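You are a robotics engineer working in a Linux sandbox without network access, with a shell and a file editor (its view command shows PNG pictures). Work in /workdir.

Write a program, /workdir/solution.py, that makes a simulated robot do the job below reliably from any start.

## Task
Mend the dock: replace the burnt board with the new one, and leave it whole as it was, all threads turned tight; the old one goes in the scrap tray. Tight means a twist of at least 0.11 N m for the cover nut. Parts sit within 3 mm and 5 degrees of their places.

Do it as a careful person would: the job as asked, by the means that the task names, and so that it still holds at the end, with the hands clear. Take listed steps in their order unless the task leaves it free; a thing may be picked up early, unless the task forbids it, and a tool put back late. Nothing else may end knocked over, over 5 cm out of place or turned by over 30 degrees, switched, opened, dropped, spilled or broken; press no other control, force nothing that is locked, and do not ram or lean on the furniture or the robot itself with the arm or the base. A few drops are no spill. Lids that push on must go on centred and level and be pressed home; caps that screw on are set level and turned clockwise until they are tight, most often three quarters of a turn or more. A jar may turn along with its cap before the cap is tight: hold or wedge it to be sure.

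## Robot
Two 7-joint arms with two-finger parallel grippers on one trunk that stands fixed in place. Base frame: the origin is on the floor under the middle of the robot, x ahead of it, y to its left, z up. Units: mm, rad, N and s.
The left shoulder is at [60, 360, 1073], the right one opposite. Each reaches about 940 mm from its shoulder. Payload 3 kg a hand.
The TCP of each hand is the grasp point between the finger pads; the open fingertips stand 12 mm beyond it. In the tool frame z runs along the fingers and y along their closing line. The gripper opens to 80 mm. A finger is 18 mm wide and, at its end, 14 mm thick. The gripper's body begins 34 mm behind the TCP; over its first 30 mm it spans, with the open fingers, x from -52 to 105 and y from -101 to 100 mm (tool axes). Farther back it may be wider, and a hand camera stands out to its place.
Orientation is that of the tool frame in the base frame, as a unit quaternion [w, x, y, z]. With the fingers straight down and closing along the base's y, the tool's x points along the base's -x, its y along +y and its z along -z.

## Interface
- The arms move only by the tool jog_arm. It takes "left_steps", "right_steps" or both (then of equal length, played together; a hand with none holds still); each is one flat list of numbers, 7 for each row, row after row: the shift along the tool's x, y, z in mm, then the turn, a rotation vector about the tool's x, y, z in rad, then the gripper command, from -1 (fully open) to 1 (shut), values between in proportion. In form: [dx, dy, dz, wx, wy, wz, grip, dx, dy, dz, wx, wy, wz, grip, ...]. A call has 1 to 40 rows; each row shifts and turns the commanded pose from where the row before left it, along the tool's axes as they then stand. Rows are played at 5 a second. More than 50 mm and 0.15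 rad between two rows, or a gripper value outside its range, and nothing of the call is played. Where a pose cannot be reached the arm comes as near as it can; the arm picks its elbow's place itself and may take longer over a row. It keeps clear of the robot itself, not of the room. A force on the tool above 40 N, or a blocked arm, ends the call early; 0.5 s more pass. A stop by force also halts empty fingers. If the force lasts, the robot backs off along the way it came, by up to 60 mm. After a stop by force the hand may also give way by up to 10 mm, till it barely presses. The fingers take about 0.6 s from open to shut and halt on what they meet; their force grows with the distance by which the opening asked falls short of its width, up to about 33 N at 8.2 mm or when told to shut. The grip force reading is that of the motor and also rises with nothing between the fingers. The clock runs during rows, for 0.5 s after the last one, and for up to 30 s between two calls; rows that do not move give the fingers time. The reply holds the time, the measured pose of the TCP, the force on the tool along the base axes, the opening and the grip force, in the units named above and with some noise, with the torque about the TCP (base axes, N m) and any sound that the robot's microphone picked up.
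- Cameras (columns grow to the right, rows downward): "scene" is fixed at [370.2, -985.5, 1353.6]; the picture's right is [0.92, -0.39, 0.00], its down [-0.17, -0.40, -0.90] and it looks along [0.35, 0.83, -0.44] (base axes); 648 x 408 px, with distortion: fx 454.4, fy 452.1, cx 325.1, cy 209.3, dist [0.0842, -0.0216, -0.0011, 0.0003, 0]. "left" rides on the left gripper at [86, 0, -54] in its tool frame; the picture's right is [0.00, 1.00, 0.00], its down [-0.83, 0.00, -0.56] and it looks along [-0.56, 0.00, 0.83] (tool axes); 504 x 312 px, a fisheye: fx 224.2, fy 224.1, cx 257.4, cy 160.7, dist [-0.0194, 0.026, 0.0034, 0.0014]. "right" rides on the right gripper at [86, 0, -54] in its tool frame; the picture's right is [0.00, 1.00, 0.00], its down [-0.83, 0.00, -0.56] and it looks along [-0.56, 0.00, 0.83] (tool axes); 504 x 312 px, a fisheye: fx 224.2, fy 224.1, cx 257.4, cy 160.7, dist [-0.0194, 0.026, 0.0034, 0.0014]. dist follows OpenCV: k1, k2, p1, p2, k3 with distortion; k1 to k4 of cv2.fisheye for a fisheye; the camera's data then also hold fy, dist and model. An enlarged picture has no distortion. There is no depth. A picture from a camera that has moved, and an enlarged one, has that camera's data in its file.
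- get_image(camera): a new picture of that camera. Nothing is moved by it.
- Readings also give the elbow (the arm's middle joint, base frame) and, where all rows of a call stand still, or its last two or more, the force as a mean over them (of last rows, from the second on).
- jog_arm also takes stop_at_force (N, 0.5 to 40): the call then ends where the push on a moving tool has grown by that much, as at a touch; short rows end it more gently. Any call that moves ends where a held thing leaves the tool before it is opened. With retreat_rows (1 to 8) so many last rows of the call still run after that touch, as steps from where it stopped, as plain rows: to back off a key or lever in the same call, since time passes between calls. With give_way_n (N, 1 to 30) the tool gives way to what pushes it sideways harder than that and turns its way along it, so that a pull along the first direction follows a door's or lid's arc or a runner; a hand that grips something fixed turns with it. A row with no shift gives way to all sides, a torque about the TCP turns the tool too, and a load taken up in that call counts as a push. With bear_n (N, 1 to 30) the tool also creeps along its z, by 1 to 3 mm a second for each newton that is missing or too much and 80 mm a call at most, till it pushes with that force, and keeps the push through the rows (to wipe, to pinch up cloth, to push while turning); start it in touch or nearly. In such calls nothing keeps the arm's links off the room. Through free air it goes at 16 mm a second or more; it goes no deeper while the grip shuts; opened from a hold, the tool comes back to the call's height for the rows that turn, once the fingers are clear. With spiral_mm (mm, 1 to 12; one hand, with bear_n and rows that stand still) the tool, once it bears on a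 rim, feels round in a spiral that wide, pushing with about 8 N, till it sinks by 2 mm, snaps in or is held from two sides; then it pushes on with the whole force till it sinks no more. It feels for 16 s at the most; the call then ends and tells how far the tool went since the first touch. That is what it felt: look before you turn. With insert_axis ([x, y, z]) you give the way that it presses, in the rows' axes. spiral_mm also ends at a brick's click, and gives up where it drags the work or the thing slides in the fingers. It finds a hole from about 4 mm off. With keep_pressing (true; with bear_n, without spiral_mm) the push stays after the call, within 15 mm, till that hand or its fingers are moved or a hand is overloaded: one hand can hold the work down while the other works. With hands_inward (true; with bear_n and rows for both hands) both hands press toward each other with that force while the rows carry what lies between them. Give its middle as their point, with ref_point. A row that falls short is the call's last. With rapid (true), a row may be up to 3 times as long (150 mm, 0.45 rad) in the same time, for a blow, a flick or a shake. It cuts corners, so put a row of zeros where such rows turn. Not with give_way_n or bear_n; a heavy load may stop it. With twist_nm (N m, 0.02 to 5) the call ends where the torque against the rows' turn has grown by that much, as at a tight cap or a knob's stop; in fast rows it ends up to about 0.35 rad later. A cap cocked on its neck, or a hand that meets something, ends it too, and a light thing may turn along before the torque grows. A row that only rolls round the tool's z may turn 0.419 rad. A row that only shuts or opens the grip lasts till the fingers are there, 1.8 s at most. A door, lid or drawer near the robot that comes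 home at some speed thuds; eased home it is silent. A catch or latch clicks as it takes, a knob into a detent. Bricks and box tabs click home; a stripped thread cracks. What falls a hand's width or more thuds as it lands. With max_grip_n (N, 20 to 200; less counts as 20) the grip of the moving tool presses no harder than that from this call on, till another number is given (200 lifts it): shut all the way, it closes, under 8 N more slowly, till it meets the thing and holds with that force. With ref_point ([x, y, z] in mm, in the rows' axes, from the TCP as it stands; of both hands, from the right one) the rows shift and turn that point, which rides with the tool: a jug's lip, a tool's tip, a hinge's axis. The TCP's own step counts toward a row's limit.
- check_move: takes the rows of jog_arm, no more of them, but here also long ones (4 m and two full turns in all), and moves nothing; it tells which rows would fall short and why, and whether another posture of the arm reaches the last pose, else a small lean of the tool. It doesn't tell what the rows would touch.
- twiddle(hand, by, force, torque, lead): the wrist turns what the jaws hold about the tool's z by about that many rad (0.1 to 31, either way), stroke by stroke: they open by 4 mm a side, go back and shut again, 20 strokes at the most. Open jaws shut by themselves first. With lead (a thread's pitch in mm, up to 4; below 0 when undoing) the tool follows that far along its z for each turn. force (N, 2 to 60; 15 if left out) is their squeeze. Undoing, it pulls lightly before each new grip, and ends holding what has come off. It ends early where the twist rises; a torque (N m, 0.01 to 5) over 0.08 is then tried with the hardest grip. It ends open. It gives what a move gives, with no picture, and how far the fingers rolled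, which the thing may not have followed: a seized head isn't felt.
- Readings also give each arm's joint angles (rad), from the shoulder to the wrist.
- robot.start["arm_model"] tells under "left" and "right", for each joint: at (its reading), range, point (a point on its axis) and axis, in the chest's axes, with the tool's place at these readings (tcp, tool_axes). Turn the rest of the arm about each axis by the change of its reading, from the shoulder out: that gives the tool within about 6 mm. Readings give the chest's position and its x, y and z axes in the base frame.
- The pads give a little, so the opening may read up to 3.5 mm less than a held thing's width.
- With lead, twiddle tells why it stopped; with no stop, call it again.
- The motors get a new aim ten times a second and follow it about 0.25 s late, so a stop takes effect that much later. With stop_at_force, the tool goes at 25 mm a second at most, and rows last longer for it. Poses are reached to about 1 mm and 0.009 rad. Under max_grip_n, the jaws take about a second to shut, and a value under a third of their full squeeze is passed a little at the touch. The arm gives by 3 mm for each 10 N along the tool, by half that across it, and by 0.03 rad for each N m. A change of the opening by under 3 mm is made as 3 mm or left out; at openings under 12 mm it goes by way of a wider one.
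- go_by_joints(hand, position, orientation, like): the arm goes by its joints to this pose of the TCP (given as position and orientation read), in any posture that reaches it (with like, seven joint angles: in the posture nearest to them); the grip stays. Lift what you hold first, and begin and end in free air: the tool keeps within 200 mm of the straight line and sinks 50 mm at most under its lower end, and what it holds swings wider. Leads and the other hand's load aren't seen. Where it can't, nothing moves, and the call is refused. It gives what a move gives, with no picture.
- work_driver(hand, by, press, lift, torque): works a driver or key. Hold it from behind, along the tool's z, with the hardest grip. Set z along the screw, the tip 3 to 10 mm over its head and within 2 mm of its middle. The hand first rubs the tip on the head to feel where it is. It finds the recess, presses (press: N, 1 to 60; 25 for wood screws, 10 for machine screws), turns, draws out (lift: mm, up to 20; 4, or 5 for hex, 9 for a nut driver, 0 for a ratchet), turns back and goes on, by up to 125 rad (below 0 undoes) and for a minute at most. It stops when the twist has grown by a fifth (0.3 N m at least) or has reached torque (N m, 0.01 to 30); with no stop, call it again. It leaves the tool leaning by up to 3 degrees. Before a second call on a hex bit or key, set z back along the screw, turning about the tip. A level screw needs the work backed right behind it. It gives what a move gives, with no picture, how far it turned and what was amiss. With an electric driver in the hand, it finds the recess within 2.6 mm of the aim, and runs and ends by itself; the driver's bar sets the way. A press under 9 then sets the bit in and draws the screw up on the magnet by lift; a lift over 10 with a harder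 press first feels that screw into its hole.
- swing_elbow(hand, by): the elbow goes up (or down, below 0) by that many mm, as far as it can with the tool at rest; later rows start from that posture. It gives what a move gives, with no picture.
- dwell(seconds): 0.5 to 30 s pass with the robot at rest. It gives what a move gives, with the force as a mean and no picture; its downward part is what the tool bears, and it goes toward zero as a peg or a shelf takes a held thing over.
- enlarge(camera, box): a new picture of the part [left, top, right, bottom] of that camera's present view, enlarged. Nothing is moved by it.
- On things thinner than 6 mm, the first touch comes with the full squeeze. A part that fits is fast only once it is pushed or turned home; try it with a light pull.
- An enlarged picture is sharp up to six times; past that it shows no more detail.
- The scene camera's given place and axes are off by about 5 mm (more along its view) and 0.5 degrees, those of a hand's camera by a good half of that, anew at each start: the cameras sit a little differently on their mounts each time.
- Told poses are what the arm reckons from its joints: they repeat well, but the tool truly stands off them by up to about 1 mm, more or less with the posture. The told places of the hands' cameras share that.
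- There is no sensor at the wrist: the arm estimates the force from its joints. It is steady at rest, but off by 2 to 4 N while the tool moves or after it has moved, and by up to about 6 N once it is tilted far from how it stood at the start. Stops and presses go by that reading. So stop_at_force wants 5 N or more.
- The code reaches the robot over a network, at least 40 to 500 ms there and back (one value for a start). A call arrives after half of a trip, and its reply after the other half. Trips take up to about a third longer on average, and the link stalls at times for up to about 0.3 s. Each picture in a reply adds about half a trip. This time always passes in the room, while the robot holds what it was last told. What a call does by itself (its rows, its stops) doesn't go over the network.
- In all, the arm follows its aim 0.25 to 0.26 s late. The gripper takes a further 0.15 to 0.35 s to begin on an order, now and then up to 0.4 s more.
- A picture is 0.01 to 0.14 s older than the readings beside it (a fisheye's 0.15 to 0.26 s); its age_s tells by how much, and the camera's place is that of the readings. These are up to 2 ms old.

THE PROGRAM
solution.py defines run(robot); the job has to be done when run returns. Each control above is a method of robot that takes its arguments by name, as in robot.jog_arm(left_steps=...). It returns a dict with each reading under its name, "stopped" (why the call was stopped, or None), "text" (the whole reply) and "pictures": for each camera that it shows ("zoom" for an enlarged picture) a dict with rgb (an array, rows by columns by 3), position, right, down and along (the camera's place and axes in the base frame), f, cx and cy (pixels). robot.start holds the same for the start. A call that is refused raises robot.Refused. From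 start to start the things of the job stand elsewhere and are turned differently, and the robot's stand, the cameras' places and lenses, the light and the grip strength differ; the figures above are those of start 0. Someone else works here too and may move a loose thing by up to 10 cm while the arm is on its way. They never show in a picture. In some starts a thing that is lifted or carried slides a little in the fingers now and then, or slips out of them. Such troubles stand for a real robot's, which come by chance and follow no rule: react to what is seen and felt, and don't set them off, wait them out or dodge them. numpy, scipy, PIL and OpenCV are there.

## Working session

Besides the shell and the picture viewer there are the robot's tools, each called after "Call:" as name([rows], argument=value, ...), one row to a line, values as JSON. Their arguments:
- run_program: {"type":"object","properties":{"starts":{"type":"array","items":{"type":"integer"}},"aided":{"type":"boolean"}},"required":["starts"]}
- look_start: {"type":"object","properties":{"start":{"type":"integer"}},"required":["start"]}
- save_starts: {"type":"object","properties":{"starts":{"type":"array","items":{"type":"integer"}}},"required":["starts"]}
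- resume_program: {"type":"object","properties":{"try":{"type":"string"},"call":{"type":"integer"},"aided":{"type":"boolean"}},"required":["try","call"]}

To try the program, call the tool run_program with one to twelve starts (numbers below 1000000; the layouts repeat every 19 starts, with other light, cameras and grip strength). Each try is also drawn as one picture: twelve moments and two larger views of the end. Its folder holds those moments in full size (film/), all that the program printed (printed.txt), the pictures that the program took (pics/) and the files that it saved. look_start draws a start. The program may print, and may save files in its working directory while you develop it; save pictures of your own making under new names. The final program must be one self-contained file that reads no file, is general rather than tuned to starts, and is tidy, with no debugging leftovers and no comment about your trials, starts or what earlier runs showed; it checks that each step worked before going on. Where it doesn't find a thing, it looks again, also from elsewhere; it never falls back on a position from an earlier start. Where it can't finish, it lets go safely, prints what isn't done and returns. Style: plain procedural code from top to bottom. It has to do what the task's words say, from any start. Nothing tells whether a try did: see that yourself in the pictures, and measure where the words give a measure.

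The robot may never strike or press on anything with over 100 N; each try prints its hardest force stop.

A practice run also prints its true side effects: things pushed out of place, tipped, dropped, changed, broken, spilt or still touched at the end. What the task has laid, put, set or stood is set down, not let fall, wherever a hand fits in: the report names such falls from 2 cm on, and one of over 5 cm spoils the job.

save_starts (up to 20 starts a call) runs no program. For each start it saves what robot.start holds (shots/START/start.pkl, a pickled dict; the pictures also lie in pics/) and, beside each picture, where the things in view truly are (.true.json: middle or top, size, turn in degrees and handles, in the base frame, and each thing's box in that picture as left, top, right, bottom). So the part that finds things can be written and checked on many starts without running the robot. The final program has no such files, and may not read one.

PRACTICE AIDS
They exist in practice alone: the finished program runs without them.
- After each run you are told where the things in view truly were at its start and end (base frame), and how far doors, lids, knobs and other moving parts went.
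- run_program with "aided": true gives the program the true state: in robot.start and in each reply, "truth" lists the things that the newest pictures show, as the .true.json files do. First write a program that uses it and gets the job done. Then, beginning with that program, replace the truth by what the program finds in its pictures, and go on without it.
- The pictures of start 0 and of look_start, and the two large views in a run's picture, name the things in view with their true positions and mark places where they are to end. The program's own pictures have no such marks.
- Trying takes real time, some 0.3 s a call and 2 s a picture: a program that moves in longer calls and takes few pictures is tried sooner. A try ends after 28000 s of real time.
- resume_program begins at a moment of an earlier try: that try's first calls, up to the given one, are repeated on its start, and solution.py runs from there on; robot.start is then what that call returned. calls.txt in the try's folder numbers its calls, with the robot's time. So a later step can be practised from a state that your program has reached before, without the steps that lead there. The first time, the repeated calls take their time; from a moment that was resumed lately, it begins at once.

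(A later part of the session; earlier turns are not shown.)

Call:
run_program(starts=[3,8,15,10], aided=true)

```text
start 3: the program ran to its end; ended at 122 s after 33 calls; force stops 0; side effects: none; picture: runs/011_start3/film.png
truly, at the start (base frame, mm): dock housing middle [744.0, 137.0, 881.0], turned -85.0 degrees; new board middle [788.0, 355.0, 866.0], turned 14.0 degrees; dock cover middle [744.0, 137.0, 904.0], turned -85.0 degrees; cover nut middle [739.0, 193.0, 902.0], turned -85.0 degrees; cover nut middle [749.0, 81.0, 902.0], turned -85.0 degrees; scrap tray top [746.0, -9.0, 862.0], turned 179.0 degrees; foam pad middle [723.0, 289.0, 862.0], turned -88.0 degrees; scrap tray middle [746.0, -9.0, 870.0], turned 179.0 degrees; repair mat middle [728.0, 130.0, 854.0], turned -88.0 degrees; dock leaflet middle [721.0, -356.0, 983.0], turned -89.0 degrees
truly, at the end (base frame, mm): dock housing middle [744.0, 140.0, 881.0], turned -85.0 degrees; new board middle [788.0, 354.0, 866.0], turned 15.0 degrees; dock cover middle [744.0, 140.0, 904.0], turned -85.0 degrees; cover nut middle [739.0, 196.0, 902.0], turned -148.0 degrees; cover nut middle [748.0, 84.0, 902.0], turned -85.0 degrees; scrap tray top [746.0, -9.0, 862.0], turned 179.0 degrees; repair mat middle [728.0, 129.0, 854.0], turned -88.0 degrees; foam pad middle [723.0, 289.0, 862.0], turned -88.0 degrees; needle file middle [881.0, 159.0, 855.0], turned -90.0 degrees; escape key switch middle [893.0, 182.0, 861.0], slid to -0.0 (shut 0.0, open 0.0); tilde key switch middle [893.0, 173.0, 861.0], slid to -0.0 (shut 0.0, open 0.0); tab key switch middle [896.0, 164.0, 861.0], slid to -0.0 (shut 0.0, open 0.0); quote key switch middle [895.0, 155.0, 861.0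], slid to -0.0 (shut 0.0, open 0.0); rewind key switch middle [900.0, 199.0, 861.0], slid to -0.0 (shut 0.0, open 0.0); menu key switch middle [903.0, 183.0, 861.0], slid to -0.0 (shut 0.0, open 0.0); one key switch middle [903.0, 173.0, 861.0], slid to -0.0 (shut 0.0, open 0.0)
truly, parts that move: function key switch slides from 0 (shut) to 0 (open) mm: -0 at the start, -0 to -0 on the way, -0 at the end; quote key switch slides from 0 (shut) to 0 (open) mm: -0 at the start, -0 to -0 on the way, -0 at the end; tilde key switch slides from 0 (shut) to 0 (open) mm: -0 at the start, -0 to -0 on the way, -0 at the end; tab key switch slides from 0 (shut) to 0 (open) mm: -0 at the start, -0 to -0 on the way, -0 at the end; shift key switch slides from 0 (shut) to 0 (open) mm: -0 at the start, -0 to -0 on the way, -0 at the end; escape key switch slides from 0 (shut) to 0 (open) mm: -0 at the start, -0 to -0 on the way, -0 at the end; rewind key switch slides from 0 (shut) to 0 (open) mm: -0 at the start, -0 to -0 on the way, -0 at the end; up key switch slides from 0 (shut) to 0 (open) mm: -0 at the start, -0 to -0 on the way, -0 at the end
2.0, 902.0], 'size': [18.0, 18.0, 11.0], 'yaw': -85.0, 'tilt': 0, 'foot_top_z': [897.0, 908.0]}
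0.12 {'stopped': 'the twist at the wrist rose to the torque asked for', 'clock': 62.7, 'left_mean force': [0.27, 1.41, 1.5], 'fingers rolled': 0.035, 'strokes': 2}
   T {'name': 'dock housing', 'centre': [744.0, 138.0, 881.0], 'size': [140.0, 100.0, 47.0], 'yaw': -85.0, 'tilt': 0, 'foot_top_z': [858.0, 905.0]}
   T {'name': 'cover nut', 'centre': [738.0, 194.0, 902.0], 'size': [18.0, 18.0, 11.0], 'yaw': -104.0, 'tilt': 0, 'foot_top_z': [897.0, 908.0]}
   T {'name': 'cover nut', 'centre': [749.0, 82.0, 902.0], 'size': [18.0, 18.0, 11.0], 'yaw': -85.0, 'tilt': 0, 'foot_top_z': [897.0, 908.0]}
0.2 {'stopped': 'the twist at the wrist rose to the torque asked for', 'clock': 79.1, 'left_mean force': [0.68, 0.51, -1.12], 'fingers rolled': 0.803, 'strokes': 2}
   T {'name': 'dock housing', 'centre': [744.0, 138.0, 881.0], 'size': [140.0, 100.0, 47.0], 'yaw': -85.0, 'tilt': 0, 'foot_top_z': [858.0, 905.0]}
   T {'name': 'cover nut', 'centre': [738.0, 194.0, 902.0], 'size': [18.0, 18.0, 11.0], 'yaw': -120.0, 'tilt': 0, 'foot_top_z': [897.0, 908.0]}
   T {'name': 'cover nut', 'centre': [749.0, 83.0, 902.0], 'size': [18.0, 18.0, 11.0], 'yaw': -84.0, 'tilt': 0, 'foot_top_z': [897.0, 908.0]}
0.3 {'stopped': 'the twist at the wrist rose to the torque asked for', 'clock': 91.8, 'left_mean force': [-0.53, 0.92, -0.92], 'fingers rolled': 0.035, 'strokes': 2}
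   T {'name': 'dock housing', 'centre': [744.0, 139.0, 881.0], 'size': [140.0, 100.0, 47.0], 'yaw': -85.0, 'tilt': 0, 'foot_top_z': [858.0, 905.0]}
   T {'name': 'cover nut', 'centre': [738.0, 194.0, 902.0], 'size': [18.0, 18.0, 11.0], 'yaw': -132.0, 'tilt': 0, 'foot_top_z': [897.0, 908.0]}
   T {'name': 'cover nut', 'centre': [749.0, 83.0, 902.0], 'size': [18.0, 18.0, 11.0], 'yaw': -85.0, 'tilt': 0, 'foot_top_z': [897.0, 908.0]}
0.45 {'stopped': 'it turns too hard, or the strokes slip, at about 0.43 N m', 'clock': 121.5, 'left_mean force': [0.01, 1.99, -0.54], 'fingers rolled': 2.758, 'strokes': 4}
   T {'name': 'dock housing', 'centre': [744.0, 140.0, 881.0], 'size': [140.0, 100.0, 47.0], 'yaw': -85.0, 'tilt': 0, 'foot_top_z': [858.0, 905.0]}
   T {'name': 'cover nut', 'centre': [739.0, 196.0, 902.0], 'size': [18.0, 18.0, 11.0], 'yaw': -148.0, 'tilt': 0, 'foot_top_z': [897.0, 908.0]}
   T {'name': 'cover nut', 'centre': [748.0, 84.0, 902.0], 'size': [18.0, 18.0, 11.0], 'yaw': -85.0, 'tilt': 0, 'foot_top_z': [897.0, 908.0]}

start 8: the program ran to its end; ended at 107 s after 33 calls; force stops 0; side effects: none; picture: runs/011_start8/film.png
truly, at the start (base frame, mm): dock housing middle [721.0, 21.0, 881.0], turned -90.0 degrees; new board middle [727.0, 281.0, 858.0], turned -156.0 degrees; dock cover middle [721.0, 21.0, 904.0], turned -90.0 degrees; cover nut middle [721.0, 77.0, 902.0], turned -90.0 degrees; cover nut middle [720.0, -35.0, 902.0], turned -90.0 degrees; scrap tray top [690.0, -135.0, 862.0], turned 71.0 degrees; scrap tray middle [690.0, -135.0, 870.0], turned 71.0 degrees; dock leaflet middle [750.0, -512.0, 983.0], turned -91.0 degrees; foam pad middle [745.0, 162.0, 862.0], turned -92.0 degrees; repair mat middle [738.0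, 3.0, 854.0], turned -92.0 degrees
truly, at the end (base frame, mm): dock housing middle [720.0, 23.0, 881.0], turned -91.0 degrees; new board middle [727.0, 281.0, 858.0], turned -156.0 degrees; dock cover middle [720.0, 23.0, 904.0], turned -91.0 degrees; cover nut middle [721.0, 79.0, 902.0], turned -141.0 degrees; cover nut middle [719.0, -33.0, 902.0], turned -91.0 degrees; scrap tray top [690.0, -135.0, 862.0], turned 71.0 degrees; repair mat middle [738.0, 3.0, 854.0], turned -92.0 degrees; foam pad middle [745.0, 162.0, 862.0], turned -92.0 degrees; needle file middle [881.0, 9.0, 855.0], turned -90.0 degrees; escape key switch middle [893.0, 32.0, 861.0], slid to -0.0 (shut 0.0, open 0.0); rewind key switch middle [900.0, 49.0, 861.0], slid to -0.0 (shut 0.0, open 0.0); menu key switch middle [903.0, 33.0, 861.0], slid to -0.0 (shut 0.0, open 0.0); one key switch middle [903.0, 23.0, 861.0], slid to -0.0 (shut 0.0, open 0.0); up key switch middle [910.0, 50.0, 861.0], slid to -0.0 (shut 0.0, open 0.0); quieter key switch middle [913.0, 33.0, 861.0], slid to -0.0 (shut 0.0, open 0.0); q key switch middle [908.0, 14.0, 861.0], slid to -0.0 (shut 0.0, open 0.0)
truly, parts that move: tilde key switch slides from 0 (shut) to 0 (open) mm: -0 at the start, -0 to -0 on the way, -0 at the end; escape key switch slides from 0 (shut) to 0 (open) mm: -0 at the start, -0 to -0 on the way, -0 at the end; quote key switch slides from 0 (shut) to 0 (open) mm: -0 at the start, -0 to -0 on the way, -0 at the end; tab key switch slides from 0 (shut) to 0 (open) mm: -0 at the start, -0 to -0 on the way, -0 at the end; function key switch slides from 0 (shut) to 0 (open) mm: -0 at the start, -0 to -0 on the way, -0 at the end; shift key switch slides from 0 (shut) to 0 (open) mm: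 -0 at the start, -0 to -0 on the way, -0 at the end; rewind key switch slides from 0 (shut) to 0 (open) mm: -0 at the start, -0 to -0 on the way, -0 at the end; menu key switch slides from 0 (shut) to 0 (open) mm: -0 at the start, -0 to -0 on the way, -0 at the end
0, 908.0]}
   T {'name': 'cover nut', 'centre': [720.0, -35.0, 902.0], 'size': [18.0, 18.0, 11.0], 'yaw': -90.0, 'tilt': 0, 'foot_top_z': [897.0, 908.0]}
0.12 {'stopped': 'the twist at the wrist rose to the torque asked for', 'clock': 62.5, 'left_mean force': [-0.85, 0.69, 0.51], 'fingers rolled': 0.192, 'strokes': 2}
   T {'name': 'dock housing', 'centre': [720.0, 22.0, 881.0], 'size': [140.0, 100.0, 47.0], 'yaw': -91.0, 'tilt': 0, 'foot_top_z': [858.0, 905.0]}
   T {'name': 'cover nut', 'centre': [721.0, 78.0, 902.0], 'size': [18.0, 18.0, 11.0], 'yaw': -126.0, 'tilt': 0, 'foot_top_z': [897.0, 908.0]}
   T {'name': 'cover nut', 'centre': [720.0, -34.0, 902.0], 'size': [18.0, 18.0, 11.0], 'yaw': -91.0, 'tilt': 0, 'foot_top_z': [897.0, 908.0]}
0.2 {'stopped': 'the twist at the wrist rose to the torque asked for', 'clock': 74.4, 'left_mean force': [-1.34, 2.32, 1.15], 'fingers rolled': 0.035, 'strokes': 2}
   T {'name': 'dock housing', 'centre': [720.0, 22.0, 881.0], 'size': [140.0, 100.0, 47.0], 'yaw': -91.0, 'tilt': 0, 'foot_top_z': [858.0, 905.0]}
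   T {'name': 'cover nut', 'centre': [721.0, 78.0, 902.0], 'size': [18.0, 18.0, 11.0], 'yaw': -131.0, 'tilt': 0, 'foot_top_z': [897.0, 908.0]}
   T {'name': 'cover nut', 'centre': [720.0, -34.0, 902.0], 'size': [18.0, 18.0, 11.0], 'yaw': -90.0, 'tilt': 0, 'foot_top_z': [897.0, 908.0]}
0.3 {'stopped': 'the twist at the wrist rose to the torque asked for', 'clock': 87.0, 'left_mean force': [-2.1, 0.31, -0.12], 'fingers rolled': 0.017, 'strokes': 2}
   T {'name': 'dock housing', 'centre': [720.0, 23.0, 881.0], 'size': [140.0, 100.0, 47.0], 'yaw': -91.0, 'tilt': 0, 'foot_top_z': [858.0, 905.0]}
   T {'name': 'cover nut', 'centre': [721.0, 79.0, 902.0], 'size': [18.0, 18.0, 11.0], 'yaw': -139.0, 'tilt': 0, 'foot_top_z': [897.0, 908.0]}
   T {'name': 'cover nut', 'centre': [720.0, -33.0, 902.0], 'size': [18.0, 18.0, 11.0], 'yaw': -91.0, 'tilt': 0, 'foot_top_z': [897.0, 908.0]}
0.45 {'stopped': None, 'clock': 106.8, 'left_mean force': [-1.19, 0.47, 0.93], 'fingers rolled': 3.997, 'strokes': 3}
   T {'name': 'dock housing', 'centre': [720.0, 23.0, 881.0], 'size': [140.0, 100.0, 47.0], 'yaw': -91.0, 'tilt': 0, 'foot_top_z': [858.0, 905.0]}
   T {'name': 'cover nut', 'centre': [721.0, 79.0, 902.0], 'size': [18.0, 18.0, 11.0], 'yaw': -141.0, 'tilt': 0, 'foot_top_z': [897.0, 908.0]}
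   T {'name': 'cover nut', 'centre': [719.0, -33.0, 902.0], 'size': [18.0, 18.0, 11.0], 'yaw': -91.0, 'tilt': 0, 'foot_top_z': [897.0, 908.0]}

start 15: the program ran to its end; ended at 122 s after 33 calls; force stops 0; side effects: none; picture: runs/011_start15/film.png
truly, at the start (base frame, mm): dock housing middle [778.0, -34.0, 881.0], turned -92.0 degrees; new board middle [702.0, 139.0, 866.0], turned 100.0 degrees; dock cover middle [778.0, -34.0, 904.0], turned -92.0 degrees; cover nut middle [779.0, 22.0, 902.0], turned -92.0 degrees; cover nut middle [776.0, -90.0, 902.0], turned -92.0 degrees; scrap tray top [750.0, -223.0, 862.0], turned -91.0 degrees; foam pad middle [755.0, 105.0, 862.0], turned -91.0 degrees; scrap tray middle [750.0, -223.0, 870.0], turned -91.0 degrees; dock leaflet middle [717.0, -526.0, 983.0], turned -89.0 degrees; repair mat middle [752.0, -55.0, 854.0], turned -91.0 degrees; printed spacer block middle [920.0, 200.0, 857.0], turned -85.0 degrees; needle file middle [881.0, -41.0, 855.0], turned -90.0 degrees; cover glass middle [920.0, 360.0, 851.0], turned -94.0 degrees
truly, at the end (base frame, mm): dock housing middle [777.0, -37.0, 881.0], turned -93.0 degrees; new board middle [702.0, 139.0, 866.0], turned 100.0 degrees; dock cover middle [777.0, -37.0, 904.0], turned -93.0 degrees; cover nut middle [780.0, 19.0, 902.0], turned -93.0 degrees; cover nut middle [774.0, -93.0, 902.0], turned -149.0 degrees; scrap tray top [750.0, -223.0, 862.0], turned -91.0 degrees; repair mat middle [752.0, -55.0, 854.0], turned -91.0 degrees; needle file middle [881.0, -41.0, 855.0], turned -90.0 degrees; scrap tray middle [750.0, -223.0, 870.0], turned -91.0 degrees; keyboard circuit board middle [946.0, -27.0, 857.0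], turned -88.0 degrees; foam pad middle [755.0, 105.0, 862.0], turned -91.0 degrees; front panel middle [980.0, -133.0, 856.0], turned -86.0 degrees; blanking cap middle [963.0, 1.0, 860.0], turned -88.0 degrees; trackpad module middle [1000.0, -121.0, 862.0], turned -89.0 degrees; trackpad module middle [1001.0, -130.0, 863.0], turned -48.0 degrees; soldering mat middle [1016.0, -133.0, 853.0], turned -90.0 degrees
truly, parts that move: function key switch slides from 0 (shut) to 0 (open) mm: -0 at the start, -0 to -0 on the way, -0 at the end; quote key switch slides from 0 (shut) to 0 (open) mm: -0 at the start, -0 to -0 on the way, -0 at the end; tilde key switch slides from 0 (shut) to 0 (open) mm: -0 at the start, -0 to -0 on the way, -0 at the end; shift key switch slides from 0 (shut) to 0 (open) mm: -0 at the start, -0 to -0 on the way, -0 at the end; tab key switch slides from 0 (shut) to 0 (open) mm: -0 at the start, -0 to -0 on the way, -0 at the end; escape key switch slides from 0 (shut) to 0 (open) mm: -0 at the start, -0 to -0 on the way, -0 at the end; one key switch slides from 0 (shut) to 0 (open) mm: -0 at the start, -0 to -0 on the way, -0 at the end; menu key switch slides from 0 (shut) to 0 (open) mm: -0 at the start, -0 to -0 on the way, -0 at the end
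 908.0]}
   T {'name': 'cover nut', 'centre': [776.0, -90.0, 902.0], 'size': [18.0, 18.0, 11.0], 'yaw': -95.0, 'tilt': 0, 'foot_top_z': [897.0, 908.0]}
0.12 {'stopped': 'the twist at the wrist rose to the torque asked for', 'clock': 69.4, 'left_mean force': [-0.28, 1.46, 0.67], 'fingers rolled': 0.035, 'strokes': 2}
   T {'name': 'dock housing', 'centre': [777.0, -35.0, 881.0], 'size': [140.0, 100.0, 47.0], 'yaw': -92.0, 'tilt': 0, 'foot_top_z': [858.0, 905.0]}
   T {'name': 'cover nut', 'centre': [779.0, 21.0, 902.0], 'size': [18.0, 18.0, 11.0], 'yaw': -92.0, 'tilt': 0, 'foot_top_z': [897.0, 908.0]}
   T {'name': 'cover nut', 'centre': [775.0, -91.0, 902.0], 'size': [18.0, 18.0, 11.0], 'yaw': -112.0, 'tilt': 0, 'foot_top_z': [897.0, 908.0]}
0.2 {'stopped': 'the twist at the wrist rose to the torque asked for', 'clock': 85.5, 'left_mean force': [-0.34, 1.49, 1.22], 'fingers rolled': 0.785, 'strokes': 2}
   T {'name': 'dock housing', 'centre': [777.0, -36.0, 881.0], 'size': [140.0, 100.0, 47.0], 'yaw': -92.0, 'tilt': 0, 'foot_top_z': [858.0, 905.0]}
   T {'name': 'cover nut', 'centre': [779.0, 20.0, 902.0], 'size': [18.0, 18.0, 11.0], 'yaw': -92.0, 'tilt': 0, 'foot_top_z': [897.0, 908.0]}
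   T {'name': 'cover nut', 'centre': [775.0, -92.0, 902.0], 'size': [18.0, 18.0, 11.0], 'yaw': -127.0, 'tilt': 0, 'foot_top_z': [897.0, 908.0]}
0.3 {'stopped': 'the twist at the wrist rose to the torque asked for', 'clock': 99.2, 'left_mean force': [-0.3, 1.5, 1.22], 'fingers rolled': 0.035, 'strokes': 2}
   T {'name': 'dock housing', 'centre': [777.0, -36.0, 881.0], 'size': [140.0, 100.0, 47.0], 'yaw': -92.0, 'tilt': 0, 'foot_top_z': [858.0, 905.0]}
   T {'name': 'cover nut', 'centre': [779.0, 20.0, 902.0], 'size': [18.0, 18.0, 11.0], 'yaw': -92.0, 'tilt': 0, 'foot_top_z': [897.0, 908.0]}
   T {'name': 'cover nut', 'centre': [775.0, -92.0, 902.0], 'size': [18.0, 18.0, 11.0], 'yaw': -144.0, 'tilt': 0, 'foot_top_z': [897.0, 908.0]}
0.45 {'stopped': None, 'clock': 121.0, 'left_mean force': [-0.45, 2.12, 0.24], 'fingers rolled': 3.997, 'strokes': 3}
   T {'name': 'dock housing', 'centre': [777.0, -37.0, 881.0], 'size': [140.0, 100.0, 47.0], 'yaw': -93.0, 'tilt': 0, 'foot_top_z': [858.0, 905.0]}
   T {'name': 'cover nut', 'centre': [780.0, 19.0, 902.0], 'size': [18.0, 18.0, 11.0], 'yaw': -93.0, 'tilt': 0, 'foot_top_z': [897.0, 908.0]}
   T {'name': 'cover nut', 'centre': [774.0, -93.0, 902.0], 'size': [18.0, 18.0, 11.0], 'yaw': -149.0, 'tilt': 0, 'foot_top_z': [897.0, 908.0]}

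start 10: the program ran to its end; ended at 107 s after 33 calls; force stops 0; side effects: none; picture: runs/011_start10/film.png
truly, at the start (base frame, mm): dock housing middle [628.0, 68.0, 881.0], turned -89.0 degrees; new board middle [665.0, 186.0, 870.0], turned 14.0 degrees; dock cover middle [628.0, 68.0, 904.0], turned -89.0 degrees; cover nut middle [627.0, 124.0, 902.0], turned -89.0 degrees; cover nut middle [629.0, 12.0, 902.0], turned -89.0 degrees; scrap tray top [605.0, -102.0, 862.0], turned -154.0 degrees; dock leaflet middle [637.0, -497.0, 983.0], turned -94.0 degrees; foam pad middle [622.0, 199.0, 862.0], turned -86.0 degrees; scrap tray middle [605.0, -102.0, 870.0], turned -154.0 degrees; printed spacer block middle [820.0, 250.0, 857.0], turned -85.0 degrees; cover glass middle [820.0, 410.0, 851.0], turned -94.0 degrees; front panel middle [880.0, -83.0, 856.0], turned -86.0 degrees; repair mat middle [635.0, 39.0, 854.0], turned -86.0 degrees; soldering iron cord middle [901.0, -447.0, 857.0]; needle file middle [781.0, 9.0, 855.0], turned -90.0 degrees; antistatic zip bag middle [919.0, -83.0, 857.0], turned -86.0 degrees
truly, at the end (base frame, mm): dock housing middle [627.0, 71.0, 881.0], turned -89.0 degrees; new board middle [664.0, 187.0, 870.0], turned 12.0 degrees; dock cover middle [627.0, 71.0, 904.0], turned -89.0 degrees; cover nut middle [627.0, 127.0, 902.0], turned -140.0 degrees; cover nut middle [628.0, 15.0, 902.0], turned -89.0 degrees; scrap tray top [605.0, -102.0, 862.0], turned -154.0 degrees; foam pad middle [622.0, 199.0, 862.0], turned -86.0 degrees; repair mat middle [635.0, 39.0, 854.0], turned -86.0 degrees; needle file middle [781.0, 9.0, 855.0], turned -90.0 degrees; forward key switch middle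 [829.0, 51.0, 861.0], slid to -0.0 (shut 0.0, open 0.0); scrap tray middle [605.0, -102.0, 870.0], turned -154.0 degrees; printed spacer block middle [820.0, 250.0, 857.0], turned -85.0 degrees; keyboard circuit board middle [846.0, 23.0, 857.0], turned -88.0 degrees; dock leaflet middle [637.0, -497.0, 983.0], turned -94.0 degrees; front panel middle [880.0, -83.0, 856.0], turned -86.0 degrees; sealed parts bag middle [941.0, 29.0, 859.0], turned -92.0 degrees
truly, parts that move: alcohol spray trigger turns from 0 (shut) to 20 (open) degrees: -0 at the start, -0 to -0 on the way, -0 at the end; quote key switch slides from 0 (shut) to 0 (open) mm: -0 at the start, -0 to -0 on the way, -0 at the end; shift key switch slides from 0 (shut) to 0 (open) mm: -0 at the start, -0 to -0 on the way, -0 at the end; function key switch slides from 0 (shut) to 0 (open) mm: -0 at the start, -0 to -0 on the way, -0 at the end; a key switch slides from 0 (shut) to 0 (open) mm: -0 at the start, -0 to -0 on the way, -0 at the end; z key switch slides from 0 (shut) to 0 (open) mm: -0 at the start, -0 to -0 on the way, -0 at the end; control key switch slides from 0 (shut) to 0 (open) mm: -0 at the start, -0 to -0 on the way, -0 at the end; escape key switch slides from 0 (shut) to 0 (open) mm: -0 at the start, -0 to -0 on the way, -0 at the end
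0, 908.0]}
   T {'name': 'cover nut', 'centre': [629.0, 13.0, 902.0], 'size': [18.0, 18.0, 11.0], 'yaw': -89.0, 'tilt': 0, 'foot_top_z': [897.0, 908.0]}
0.12 {'stopped': 'the twist at the wrist rose to the torque asked for', 'clock': 60.7, 'left_mean force': [1.66, -0.92, 0.27], 'fingers rolled': 0.035, 'strokes': 2}
   T {'name': 'dock housing', 'centre': [628.0, 69.0, 881.0], 'size': [140.0, 100.0, 47.0], 'yaw': -89.0, 'tilt': 0, 'foot_top_z': [858.0, 905.0]}
   T {'name': 'cover nut', 'centre': [627.0, 125.0, 902.0], 'size': [18.0, 18.0, 11.0], 'yaw': -115.0, 'tilt': 0, 'foot_top_z': [897.0, 908.0]}
   T {'name': 'cover nut', 'centre': [629.0, 13.0, 902.0], 'size': [18.0, 18.0, 11.0], 'yaw': -89.0, 'tilt': 0, 'foot_top_z': [897.0, 908.0]}
0.2 {'stopped': 'the twist at the wrist rose to the torque asked for', 'clock': 73.3, 'left_mean force': [2.58, -0.81, -0.74], 'fingers rolled': 0.035, 'strokes': 2}
   T {'name': 'dock housing', 'centre': [628.0, 70.0, 881.0], 'size': [140.0, 100.0, 47.0], 'yaw': -89.0, 'tilt': 0, 'foot_top_z': [858.0, 905.0]}
   T {'name': 'cover nut', 'centre': [627.0, 126.0, 902.0], 'size': [18.0, 18.0, 11.0], 'yaw': -125.0, 'tilt': 0, 'foot_top_z': [897.0, 908.0]}
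   T {'name': 'cover nut', 'centre': [629.0, 14.0, 902.0], 'size': [18.0, 18.0, 11.0], 'yaw': -89.0, 'tilt': 0, 'foot_top_z': [897.0, 908.0]}
0.3 {'stopped': 'the twist at the wrist rose to the torque asked for', 'clock': 86.2, 'left_mean force': [3.24, -0.34, 2.83], 'fingers rolled': 0.017, 'strokes': 2}
   T {'name': 'dock housing', 'centre': [628.0, 70.0, 881.0], 'size': [140.0, 100.0, 47.0], 'yaw': -89.0, 'tilt': 0, 'foot_top_z': [858.0, 905.0]}
   T {'name': 'cover nut', 'centre': [627.0, 126.0, 902.0], 'size': [18.0, 18.0, 11.0], 'yaw': -137.0, 'tilt': 0, 'foot_top_z': [897.0, 908.0]}
   T {'name': 'cover nut', 'centre': [629.0, 14.0, 902.0], 'size': [18.0, 18.0, 11.0], 'yaw': -89.0, 'tilt': 0, 'foot_top_z': [897.0, 908.0]}
0.45 {'stopped': None, 'clock': 106.6, 'left_mean force': [0.18, -0.49, 1.13], 'fingers rolled': 3.997, 'strokes': 3}
   T {'name': 'dock housing', 'centre': [627.0, 71.0, 881.0], 'size': [140.0, 100.0, 47.0], 'yaw': -89.0, 'tilt': 0, 'foot_top_z': [858.0, 905.0]}
   T {'name': 'cover nut', 'centre': [627.0, 127.0, 902.0], 'size': [18.0, 18.0, 11.0], 'yaw': -140.0, 'tilt': 0, 'foot_top_z': [897.0, 908.0]}
   T {'name': 'cover nut', 'centre': [628.0, 15.0, 902.0], 'size': [18.0, 18.0, 11.0], 'yaw': -89.0, 'tilt': 0, 'foot_top_z': [897.0, 908.0]}
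```

```bash
cd /workdir; ls -ld --time-style=full-iso runs/*; for r in runs/01[1-4]*; do echo $r; cut -c1-330 $r/printed.txt | grep -v -e ^right_ -e ^left_ -e chest -e keyboard -e audio -e ^zoom | sed "s/'size': [^]]*\], //"; done
```

```text
drwxr-xr-x 4 agent agent 4096 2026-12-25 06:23:18.301966673 +0000 runs/002_start5
drwxr-xr-x 4 agent agent 4096 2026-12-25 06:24:45.821962934 +0000 runs/003_start1
drwxr-xr-x 4 agent agent 4096 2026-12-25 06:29:59.625949528 +0000 runs/004_start1
drwxr-xr-x 4 agent agent 4096 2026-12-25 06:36:25.161933058 +0000 runs/005_start1
drwxr-xr-x 4 agent agent 4096 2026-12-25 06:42:44.889916835 +0000 runs/006_start1
drwxr-xr-x 4 agent agent 4096 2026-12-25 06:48:40.717901634 +0000 runs/007_start1
drwxr-xr-x 4 agent agent 4096 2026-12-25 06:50:14.565897625 +0000 runs/008_start1
drwxr-xr-x 4 agent agent 4096 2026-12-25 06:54:44.089886111 +0000 runs/009_start1
drwxr-xr-x 4 agent agent 4096 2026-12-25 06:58:58.957875222 +0000 runs/010_start1
drwxr-xr-x 4 agent agent 4096 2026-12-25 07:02:37.029865906 +0000 runs/011_start10
drwxr-xr-x 4 agent agent 4096 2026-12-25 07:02:48.549865414 +0000 runs/011_start15
drwxr-xr-x 4 agent agent 4096 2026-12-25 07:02:48.549865414 +0000 runs/011_start3
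drwxr-xr-x 4 agent agent 4096 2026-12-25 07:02:33.801866044 +0000 runs/011_start8
runs/011_start10
move right [ 450 -500 1200] err [ 1.1  1.3 -0.2] [0. 0. 0.] F [-0.1, -1.2, 0.1] stop None t 3.0
move left [ 588.   68. 1080.] err [ 0.1 -0.1  0.6] [ 0.24 -0.07  0.08] F [2.9, -1.8, -1.1] stop None t 5.0
move left [628.  68. 950.] err [-0.4  0.6  0. ] [0.11 0.23 0.03] F [0.0, -0.3, 0.6] stop None t 7.2
move left [628.  68. 950.] err [-0.6  0.3  0.4] [0.24 0.08 0.13] F [1.6, -0.4, 1.4] stop None t 10.6
move left [628.  68. 950.] err [-0.2  0.1  0.3] [-0.1  -0.13 -0.45] F [0.5, -1.7, 0.0] stop None t 13.6
move left [628.  68. 950.] err [-0.1  0.5  0.3] [0.24 0.08 0.13] F [0.3, -0.9, 0.2] stop None t 16.5
grip left 30 -> 30.4 0.1 F [1.6, -0.7, -0.1] t 17.9
move left [627. 124. 935.] err [ 0.38 -0.29 -0.2 ] [ 0.    0.   -0.03] F [1.1, -0.4, 1.4] stop None t 18.9
move left [627.  124.  910.5] err [ 0.48 -0.09  0.2 ] [0.16 0.16 0.13] F [1.1, 0.3, 1.7] stop None t 20.9
clock: 20.9
left joints allow a turn about the tool's z of: [3.142, -3.316]
   T {'name': 'dock housing', 'centre': [628.0, 68.0, 881.0], 'yaw': -89.0, 'tilt': 0, 'foot_top_z': [858.0, 905.0]}
   T {'name': 'cover nut', 'centre': [627.0, 124.0, 902.0], 'yaw': -89.0, 'tilt': 0, 'foot_top_z': [897.0, 908.0]}
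   T {'name': 'cover nut', 'centre': [629.0, 12.0, 902.0], 'yaw': -89.0, 'tilt': 0, 'foot_top_z': [897.0, 908.0]}
{'stopped': None, 'clock': 32.0, 'left_position': [627.9, 125.2, 911.1], 'left_orientation': [0.002, -0.221, 0.975, 0.0], 'left_force': [1.3, -1.0, 1.9], 'left_mean force': [1.34, -1.1, 2.0], 'left_torque': [0.21, 0.15, 0.04], 'left_width': 28.2, 'left_finger_force': 0.0, 'left_joint angles': [0.351, 0.394, 0.044, 1.967, -0.028,
   T {'name': 'dock housing', 'centre': [628.0, 69.0, 881.0], 'yaw': -89.0, 'tilt': 0, 'foot_top_z': [858.0, 905.0]}
   T {'name': 'cover nut', 'centre': [627.0, 125.0, 903.0], 'yaw': 25.0, 'tilt': 0, 'foot_top_z': [897.0, 908.0]}
   T {'name': 'cover nut', 'centre': [629.0, 13.0, 902.0], 'yaw': -89.0, 'tilt': 0, 'foot_top_z': [897.0, 908.0]}
0.06 {'stopped': 'the twist at the wrist rose to the torque asked for', 'clock': 48.2, 'left_mean force': [1.75, -0.24, 0.42], 'fingers rolled': 1.955, 'strokes': 3}
   T {'name': 'dock housing', 'centre': [628.0, 69.0, 881.0], 'yaw': -89.0, 'tilt': 0, 'foot_top_z': [858.0, 905.0]}
   T {'name': 'cover nut', 'centre': [627.0, 125.0, 902.0], 'yaw': -104.0, 'tilt': 0, 'foot_top_z': [897.0, 908.0]}
   T {'name': 'cover nut', 'centre': [629.0, 13.0, 902.0], 'yaw': -89.0, 'tilt': 0, 'foot_top_z': [897.0, 908.0]}
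0.12 {'stopped': 'the twist at the wrist rose to the torque asked for', 'clock': 60.7, 'left_mean force': [1.66, -0.92, 0.27], 'fingers rolled': 0.035, 'strokes': 2}
   T {'name': 'dock housing', 'centre': [628.0, 69.0, 881.0], 'yaw': -89.0, 'tilt': 0, 'foot_top_z': [858.0, 905.0]}
   T {'name': 'cover nut', 'centre': [627.0, 125.0, 902.0], 'yaw': -115.0, 'tilt': 0, 'foot_top_z': [897.0, 908.0]}
   T {'name': 'cover nut', 'centre': [629.0, 13.0, 902.0], 'yaw': -89.0, 'tilt': 0, 'foot_top_z': [897.0, 908.0]}
0.2 {'stopped': 'the twist at the wrist rose to the torque asked for', 'clock': 73.3, 'left_mean force': [2.58, -0.81, -0.74], 'fingers rolled': 0.035, 'strokes': 2}
   T {'name': 'dock housing', 'centre': [628.0, 70.0, 881.0], 'yaw': -89.0, 'tilt': 0, 'foot_top_z': [858.0, 905.0]}
   T {'name': 'cover nut', 'centre': [627.0, 126.0, 902.0], 'yaw': -125.0, 'tilt': 0, 'foot_top_z': [897.0, 908.0]}
   T {'name': 'cover nut', 'centre': [629.0, 14.0, 902.0], 'yaw': -89.0, 'tilt': 0, 'foot_top_z': [897.0, 908.0]}
0.3 {'stopped': 'the twist at the wrist rose to the torque asked for', 'clock': 86.2, 'left_mean force': [3.24, -0.34, 2.83], 'fingers rolled': 0.017, 'strokes': 2}
   T {'name': 'dock housing', 'centre': [628.0, 70.0, 881.0], 'yaw': -89.0, 'tilt': 0, 'foot_top_z': [858.0, 905.0]}
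   T {'name': 'cover nut', 'centre': [627.0, 126.0, 902.0], 'yaw': -137.0, 'tilt': 0, 'foot_top_z': [897.0, 908.0]}
   T {'name': 'cover nut', 'centre': [629.0, 14.0, 902.0], 'yaw': -89.0, 'tilt': 0, 'foot_top_z': [897.0, 908.0]}
0.45 {'stopped': None, 'clock': 106.6, 'left_mean force': [0.18, -0.49, 1.13], 'fingers rolled': 3.997, 'strokes': 3}
   T {'name': 'dock housing', 'centre': [627.0, 71.0, 881.0], 'yaw': -89.0, 'tilt': 0, 'foot_top_z': [858.0, 905.0]}
   T {'name': 'cover nut', 'centre': [627.0, 127.0, 902.0], 'yaw': -140.0, 'tilt': 0, 'foot_top_z': [897.0, 908.0]}
   T {'name': 'cover nut', 'centre': [628.0, 15.0, 902.0], 'yaw': -89.0, 'tilt': 0, 'foot_top_z': [897.0, 908.0]}
runs/011_start15
move left [ 450  500 1200] err [-0.2  1.  -0.5] [-0.11 -0.11  0.  ] F [0.9, 0.8, 0.7] stop None t 2.9
{'right hand out of reach, approached as far as the arm can': 'row 8 (row 8: the arm is stretched; short by 38.0 mm and 0.035 rad)'}
move right [ 738.  -34. 1080.] err [-17.7 -32.4   8.8] [-0.26 -2.03 -0.2 ] F [-0.3, -0.6, 0.6] stop None t 5.7
move right [778. -34. 950.] err [-1.1  0.5  0.1] [0.12 0.34 0.17] F [0.2, -1.4, 0.1] stop None t 9.7
move right [778. -34. 950.] err [-0.1  0.7  0.5] [0.33 0.16 0.22] F [-1.0, 1.7, 1.5] stop None t 14.1
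move right [778. -34. 950.] err [-0.2  0.7  0.5] [ 0.23 -0.02  0.29] F [0.8, 0.8, 1.1] stop None t 18.0
move right [778. -34. 950.] err [-1.3  1.3  0.2] [ 0.4  -0.09  0.06] F [0.5, -0.1, 0.6] stop None t 21.9
grip right 30 -> 30.0 0.0 F [0.5, -0.1, 0.4] t 23.6
move right [776. -90. 935.] err [-0.65  1.57  0.  ] [ 0.32 -0.01  0.38] F [-0.5, 0.8, 0.5] stop None t 24.9
move right [776.  -90.  910.5] err [-1.05  1.47  0.  ] [ 0.32 -0.01  0.38] F [-1.2, -1.1, 1.7] stop None t 27.3
clock: 27.3
right joints allow a turn about the tool's z of: [3.316, -2.793]
   T {'name': 'dock housing', 'centre': [778.0, -34.0, 881.0], 'yaw': -92.0, 'tilt': 0, 'foot_top_z': [858.0, 905.0]}
   T {'name': 'cover nut', 'centre': [779.0, 22.0, 902.0], 'yaw': -92.0, 'tilt': 0, 'foot_top_z': [897.0, 908.0]}
   T {'name': 'cover nut', 'centre': [776.0, -90.0, 902.0], 'yaw': -92.0, 'tilt': 0, 'foot_top_z': [897.0, 908.0]}
{'stopped': None, 'clock': 38.8, 'left_position': [449.9, 500.6, 1199.5], 'left_orientation': [0.0, 0.0, 1.0, 0.0], 'left_force': [-0.5, 1.4, 0.6], 'left_mean force': [-0.46, 1.45, 0.66], 'left_torque': [0.01, 0.03, 0.12], 'left_width': 80.0, 'left_finger_force': 0.2, 'left_joint angles': [-0.068, -0.473, -0.223, 2.206, -0.103, 
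   T {'name': 'dock housing', 'centre': [778.0, -34.0, 881.0], 'yaw': -92.0, 'tilt': 0, 'foot_top_z': [858.0, 905.0]}
   T {'name': 'cover nut', 'centre': [779.0, 22.0, 902.0], 'yaw': -92.0, 'tilt': 0, 'foot_top_z': [897.0, 908.0]}
   T {'name': 'cover nut', 'centre': [776.0, -90.0, 903.0], 'yaw': 22.0, 'tilt': 0, 'foot_top_z': [897.0, 908.0]}
0.06 {'stopped': 'the twist at the wrist rose to the torque asked for', 'clock': 55.9, 'left_mean force': [-0.24, 1.46, 0.61], 'fingers rolled': 1.868, 'strokes': 3}
   T {'name': 'dock housing', 'centre': [777.0, -34.0, 881.0], 'yaw': -92.0, 'tilt': 0, 'foot_top_z': [858.0, 905.0]}
   T {'name': 'cover nut', 'centre': [779.0, 22.0, 902.0], 'yaw': -92.0, 'tilt': 0, 'foot_top_z': [897.0, 908.0]}
   T {'name': 'cover nut', 'centre': [776.0, -90.0, 902.0], 'yaw': -95.0, 'tilt': 0, 'foot_top_z': [897.0, 908.0]}
0.12 {'stopped': 'the twist at the wrist rose to the torque asked for', 'clock': 69.4, 'left_mean force': [-0.28, 1.46, 0.67], 'fingers rolled': 0.035, 'strokes': 2}
   T {'name': 'dock housing', 'centre': [777.0, -35.0, 881.0], 'yaw': -92.0, 'tilt': 0, 'foot_top_z': [858.0, 905.0]}
   T {'name': 'cover nut', 'centre': [779.0, 21.0, 902.0], 'yaw': -92.0, 'tilt': 0, 'foot_top_z': [897.0, 908.0]}
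   T {'name': 'cover nut', 'centre': [775.0, -91.0, 902.0], 'yaw': -112.0, 'tilt': 0, 'foot_top_z': [897.0, 908.0]}
0.2 {'stopped': 'the twist at the wrist rose to the torque asked for', 'clock': 85.5, 'left_mean force': [-0.34, 1.49, 1.22], 'fingers rolled': 0.785, 'strokes': 2}
   T {'name': 'dock housing', 'centre': [777.0, -36.0, 881.0], 'yaw': -92.0, 'tilt': 0, 'foot_top_z': [858.0, 905.0]}
   T {'name': 'cover nut', 'centre': [779.0, 20.0, 902.0], 'yaw': -92.0, 'tilt': 0, 'foot_top_z': [897.0, 908.0]}
   T {'name': 'cover nut', 'centre': [775.0, -92.0, 902.0], 'yaw': -127.0, 'tilt': 0, 'foot_top_z': [897.0, 908.0]}
0.3 {'stopped': 'the twist at the wrist rose to the torque asked for', 'clock': 99.2, 'left_mean force': [-0.3, 1.5, 1.22], 'fingers rolled': 0.035, 'strokes': 2}
   T {'name': 'dock housing', 'centre': [777.0, -36.0, 881.0], 'yaw': -92.0, 'tilt': 0, 'foot_top_z': [858.0, 905.0]}
   T {'name': 'cover nut', 'centre': [779.0, 20.0, 902.0], 'yaw': -92.0, 'tilt': 0, 'foot_top_z': [897.0, 908.0]}
   T {'name': 'cover nut', 'centre': [775.0, -92.0, 902.0], 'yaw': -144.0, 'tilt': 0, 'foot_top_z': [897.0, 908.0]}
0.45 {'stopped': None, 'clock': 121.0, 'left_mean force': [-0.45, 2.12, 0.24], 'fingers rolled': 3.997, 'strokes': 3}
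   T {'name': 'dock housing', 'centre': [777.0, -37.0, 881.0], 'yaw': -93.0, 'tilt': 0, 'foot_top_z': [858.0, 905.0]}
   T {'name': 'cover nut', 'centre': [780.0, 19.0, 902.0], 'yaw': -93.0, 'tilt': 0, 'foot_top_z': [897.0, 908.0]}
   T {'name': 'cover nut', 'centre': [774.0, -93.0, 902.0], 'yaw': -149.0, 'tilt': 0, 'foot_top_z': [897.0, 908.0]}
runs/011_start3
move right [ 450 -500 1200] err [ 0.5 -0.2  0.5] [ 0.23 -0.11  0.  ] F [-1.3, 1.7, -0.5] stop None t 2.8
move left [ 704.  137. 1080.] err [-0.3  0.  -0.5] [0.14 0.17 0.21] F [-0.3, 0.5, -2.3] stop None t 5.3
move left [744. 137. 950.] err [-0.5  0.3  0.5] [-0.01  0.34 -0.3 ] F [0.3, 0.3, -0.8] stop None t 7.6
move left [744. 137. 950.] err [-0.4  0.2  0. ] [ 0.32  0.01 -0.22] F [0.0, 1.0, -1.6] stop None t 11.2
move left [744. 137. 950.] err [ 0.   0.1 -0.1] [ 0.24 -0.08 -0.18] F [-0.8, 0.9, -1.3] stop None t 14.4
move left [744. 137. 950.] err [-0.7 -0.6 -0.3] [0.07 0.25 0.27] F [0.7, 0.4, -1.0] stop None t 17.6
grip left 30 -> 30.2 0.1 F [0.8, 0.7, -0.7] t 19.1
move left [739.1 192.8 935. ] err [-0.62 -0.39 -0.3 ] [-0.01  0.16  0.11] F [-0.8, 1.7, 0.8] stop None t 20.1
move left [739.1 192.8 910.5] err [-0.32 -0.19  0.2 ] [0.07 0.25 0.11] F [-0.4, 0.5, 0.7] stop None t 21.9
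clock: 21.9
left joints allow a turn about the tool's z of: [2.793, -3.665]
head pan, tilt: [0.12, 0.656]
   T {'name': 'dock housing', 'centre': [744.0, 137.0, 881.0], 'yaw': -85.0, 'tilt': 0, 'foot_top_z': [858.0, 905.0]}
   T {'name': 'cover nut', 'centre': [739.0, 193.0, 902.0], 'yaw': -85.0, 'tilt': 0, 'foot_top_z': [897.0, 908.0]}
   T {'name': 'cover nut', 'centre': [749.0, 81.0, 902.0], 'yaw': -85.0, 'tilt': 0, 'foot_top_z': [897.0, 908.0]}
{'stopped': None, 'clock': 32.6, 'left_position': [739.4, 194.0, 911.2], 'left_orientation': [-0.001, -0.257, 0.966, 0.0], 'left_force': [-0.5, 1.2, -0.8], 'left_mean force': [-0.52, 1.22, -0.89], 'left_torque': [-0.27, 0.04, -0.05], 'left_width': 28.3, 'left_finger_force': 0.0, 'left_joint angles': [0.225, 0.632, 0.016, 1.573, 
   T {'name': 'dock housing', 'centre': [744.0, 137.0, 881.0], 'yaw': -85.0, 'tilt': 0, 'foot_top_z': [858.0, 905.0]}
   T {'name': 'cover nut', 'centre': [739.0, 193.0, 903.0], 'yaw': 30.0, 'tilt': 0, 'foot_top_z': [897.0, 908.0]}
   T {'name': 'cover nut', 'centre': [749.0, 82.0, 902.0], 'yaw': -85.0, 'tilt': 0, 'foot_top_z': [897.0, 908.0]}
0.06 {'stopped': 'the twist at the wrist rose to the torque asked for', 'clock': 49.5, 'left_mean force': [1.55, 1.42, -0.16], 'fingers rolled': 1.85, 'strokes': 3}
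   T {'name': 'dock housing', 'centre': [744.0, 138.0, 881.0], 'yaw': -85.0, 'tilt': 0, 'foot_top_z': [858.0, 905.0]}
   T {'name': 'cover nut', 'centre': [738.0, 193.0, 902.0], 'yaw': -88.0, 'tilt': 0, 'foot_top_z': [897.0, 908.0]}
   T {'name': 'cover nut', 'centre': [749.0, 82.0, 902.0], 'yaw': -85.0, 'tilt': 0, 'foot_top_z': [897.0, 908.0]}
0.12 {'stopped': 'the twist at the wrist rose to the torque asked for', 'clock': 62.7, 'left_mean force': [0.27, 1.41, 1.5], 'fingers rolled': 0.035, 'strokes': 2}
   T {'name': 'dock housing', 'centre': [744.0, 138.0, 881.0], 'yaw': -85.0, 'tilt': 0, 'foot_top_z': [858.0, 905.0]}
   T {'name': 'cover nut', 'centre': [738.0, 194.0, 902.0], 'yaw': -104.0, 'tilt': 0, 'foot_top_z': [897.0, 908.0]}
   T {'name': 'cover nut', 'centre': [749.0, 82.0, 902.0], 'yaw': -85.0, 'tilt': 0, 'foot_top_z': [897.0, 908.0]}
0.2 {'stopped': 'the twist at the wrist rose to the torque asked for', 'clock': 79.1, 'left_mean force': [0.68, 0.51, -1.12], 'fingers rolled': 0.803, 'strokes': 2}
   T {'name': 'dock housing', 'centre': [744.0, 138.0, 881.0], 'yaw': -85.0, 'tilt': 0, 'foot_top_z': [858.0, 905.0]}
   T {'name': 'cover nut', 'centre': [738.0, 194.0, 902.0], 'yaw': -120.0, 'tilt': 0, 'foot_top_z': [897.0, 908.0]}
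   T {'name': 'cover nut', 'centre': [749.0, 83.0, 902.0], 'yaw': -84.0, 'tilt': 0, 'foot_top_z': [897.0, 908.0]}
0.3 {'stopped': 'the twist at the wrist rose to the torque asked for', 'clock': 91.8, 'left_mean force': [-0.53, 0.92, -0.92], 'fingers rolled': 0.035, 'strokes': 2}
   T {'name': 'dock housing', 'centre': [744.0, 139.0, 881.0], 'yaw': -85.0, 'tilt': 0, 'foot_top_z': [858.0, 905.0]}
   T {'name': 'cover nut', 'centre': [738.0, 194.0, 902.0], 'yaw': -132.0, 'tilt': 0, 'foot_top_z': [897.0, 908.0]}
   T {'name': 'cover nut', 'centre': [749.0, 83.0, 902.0], 'yaw': -85.0, 'tilt': 0, 'foot_top_z': [897.0, 908.0]}
0.45 {'stopped': 'it turns too hard, or the strokes slip, at about 0.43 N m', 'clock': 121.5, 'left_mean force': [0.01, 1.99, -0.54], 'fingers rolled': 2.758, 'strokes': 4}
   T {'name': 'dock housing', 'centre': [744.0, 140.0, 881.0], 'yaw': -85.0, 'tilt': 0, 'foot_top_z': [858.0, 905.0]}
   T {'name': 'cover nut', 'centre': [739.0, 196.0, 902.0], 'yaw': -148.0, 'tilt': 0, 'foot_top_z': [897.0, 908.0]}
   T {'name': 'cover nut', 'centre': [748.0, 84.0, 902.0], 'yaw': -85.0, 'tilt': 0, 'foot_top_z': [897.0, 908.0]}
runs/011_start8
move right [ 450 -500 1200] err [0.6 0.8 0.3] [ 0.    0.11 -0.11] F [-2.2, -0.4, 1.6] stop None t 3.0
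move left [ 681.   21. 1080.] err [-0.4  0.   0.6] [-0.1  -0.07  0.13] F [0.2, 0.8, 0.4] stop None t 5.1
move left [721.  21. 950.] err [-0.1  0.8  0.4] [0.   0.34 0.23] F [-1.8, 1.0, 1.1] stop None t 8.0
move left [721.  21. 950.] err [-0.2  0.1  0.3] [ 0.08 -0.08 -0.16] F [0.1, 1.2, -0.4] stop None t 11.7
move left [721.  21. 950.] err [-0.2  0.4  0.1] [ 0.03 -0.34 -0.02] F [-1.3, 1.2, 0.7] stop None t 15.1
move left [721.  21. 950.] err [1.  0.4 0.8] [-0.24  0.08  0.32] F [-3.0, 0.2, 0.5] stop None t 18.4
grip left 30 -> 29.4 0.1 F [-1.9, -0.4, 0.9] t 19.9
move left [721.  77. 935.] err [0.  0.  0.6] [-0.24 -0.08 -0.  ] F [-0.1, 0.9, 0.8] stop None t 21.1
move left [721.   77.  910.5] err [ 0.4 -0.1 -0.4] [-0.16 -0.   -0.  ] F [-2.9, -0.8, 1.4] stop None t 23.1
clock: 23.1
left joints allow a turn about the tool's z of: [2.967, -3.316]
   T {'name': 'dock housing', 'centre': [721.0, 21.0, 881.0], 'yaw': -90.0, 'tilt': 0, 'foot_top_z': [858.0, 905.0]}
   T {'name': 'cover nut', 'centre': [721.0, 77.0, 902.0], 'yaw': -90.0, 'tilt': 0, 'foot_top_z': [897.0, 908.0]}
   T {'name': 'cover nut', 'centre': [720.0, -35.0, 902.0], 'yaw': -90.0, 'tilt': 0, 'foot_top_z': [897.0, 908.0]}
{'stopped': None, 'clock': 34.2, 'left_position': [721.3, 77.1, 910.6], 'left_orientation': [-0.001, -0.214, 0.977, 0.0], 'left_force': [-2.0, 1.9, 0.2], 'left_mean force': [-2.0, 1.83, 0.31], 'left_torque': [-0.23, -0.27, 0.13], 'left_width': 28.2, 'left_finger_force': 0.1, 'left_joint angles': [0.361, 0.698, 0.056, 1.463, -0.0
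   T {'name': 'dock housing', 'centre': [721.0, 21.0, 881.0], 'yaw': -90.0, 'tilt': 0, 'foot_top_z': [858.0, 905.0]}
   T {'name': 'cover nut', 'centre': [721.0, 77.0, 903.0], 'yaw': 24.0, 'tilt': 0, 'foot_top_z': [897.0, 908.0]}
   T {'name': 'cover nut', 'centre': [720.0, -35.0, 902.0], 'yaw': -90.0, 'tilt': 0, 'foot_top_z': [897.0, 908.0]}
0.06 {'stopped': 'the twist at the wrist rose to the torque asked for', 'clock': 50.2, 'left_mean force': [-1.26, 1.45, 0.09], 'fingers rolled': 1.955, 'strokes': 3}
   T {'name': 'dock housing', 'centre': [721.0, 21.0, 881.0], 'yaw': -90.0, 'tilt': 0, 'foot_top_z': [858.0, 905.0]}
   T {'name': 'cover nut', 'centre': [721.0, 77.0, 902.0], 'yaw': -106.0, 'tilt': 0, 'foot_top_z': [897.0, 908.0]}
   T {'name': 'cover nut', 'centre': [720.0, -35.0, 902.0], 'yaw': -90.0, 'tilt': 0, 'foot_top_z': [897.0, 908.0]}
0.12 {'stopped': 'the twist at the wrist rose to the torque asked for', 'clock': 62.5, 'left_mean force': [-0.85, 0.69, 0.51], 'fingers rolled': 0.192, 'strokes': 2}
   T {'name': 'dock housing', 'centre': [720.0, 22.0, 881.0], 'yaw': -91.0, 'tilt': 0, 'foot_top_z': [858.0, 905.0]}
   T {'name': 'cover nut', 'centre': [721.0, 78.0, 902.0], 'yaw': -126.0, 'tilt': 0, 'foot_top_z': [897.0, 908.0]}
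   T {'name': 'cover nut', 'centre': [720.0, -34.0, 902.0], 'yaw': -91.0, 'tilt': 0, 'foot_top_z': [897.0, 908.0]}
0.2 {'stopped': 'the twist at the wrist rose to the torque asked for', 'clock': 74.4, 'left_mean force': [-1.34, 2.32, 1.15], 'fingers rolled': 0.035, 'strokes': 2}
   T {'name': 'dock housing', 'centre': [720.0, 22.0, 881.0], 'yaw': -91.0, 'tilt': 0, 'foot_top_z': [858.0, 905.0]}
   T {'name': 'cover nut', 'centre': [721.0, 78.0, 902.0], 'yaw': -131.0, 'tilt': 0, 'foot_top_z': [897.0, 908.0]}
   T {'name': 'cover nut', 'centre': [720.0, -34.0, 902.0], 'yaw': -90.0, 'tilt': 0, 'foot_top_z': [897.0, 908.0]}
0.3 {'stopped': 'the twist at the wrist rose to the torque asked for', 'clock': 87.0, 'left_mean force': [-2.1, 0.31, -0.12], 'fingers rolled': 0.017, 'strokes': 2}
   T {'name': 'dock housing', 'centre': [720.0, 23.0, 881.0], 'yaw': -91.0, 'tilt': 0, 'foot_top_z': [858.0, 905.0]}
   T {'name': 'cover nut', 'centre': [721.0, 79.0, 902.0], 'yaw': -139.0, 'tilt': 0, 'foot_top_z': [897.0, 908.0]}
   T {'name': 'cover nut', 'centre': [720.0, -33.0, 902.0], 'yaw': -91.0, 'tilt': 0, 'foot_top_z': [897.0, 908.0]}
0.45 {'stopped': None, 'clock': 106.8, 'left_mean force': [-1.19, 0.47, 0.93], 'fingers rolled': 3.997, 'strokes': 3}
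   T {'name': 'dock housing', 'centre': [720.0, 23.0, 881.0], 'yaw': -91.0, 'tilt': 0, 'foot_top_z': [858.0, 905.0]}
   T {'name': 'cover nut', 'centre': [721.0, 79.0, 902.0], 'yaw': -141.0, 'tilt': 0, 'foot_top_z': [897.0, 908.0]}
   T {'name': 'cover nut', 'centre': [719.0, -33.0, 902.0], 'yaw': -91.0, 'tilt': 0, 'foot_top_z': [897.0, 908.0]}
```

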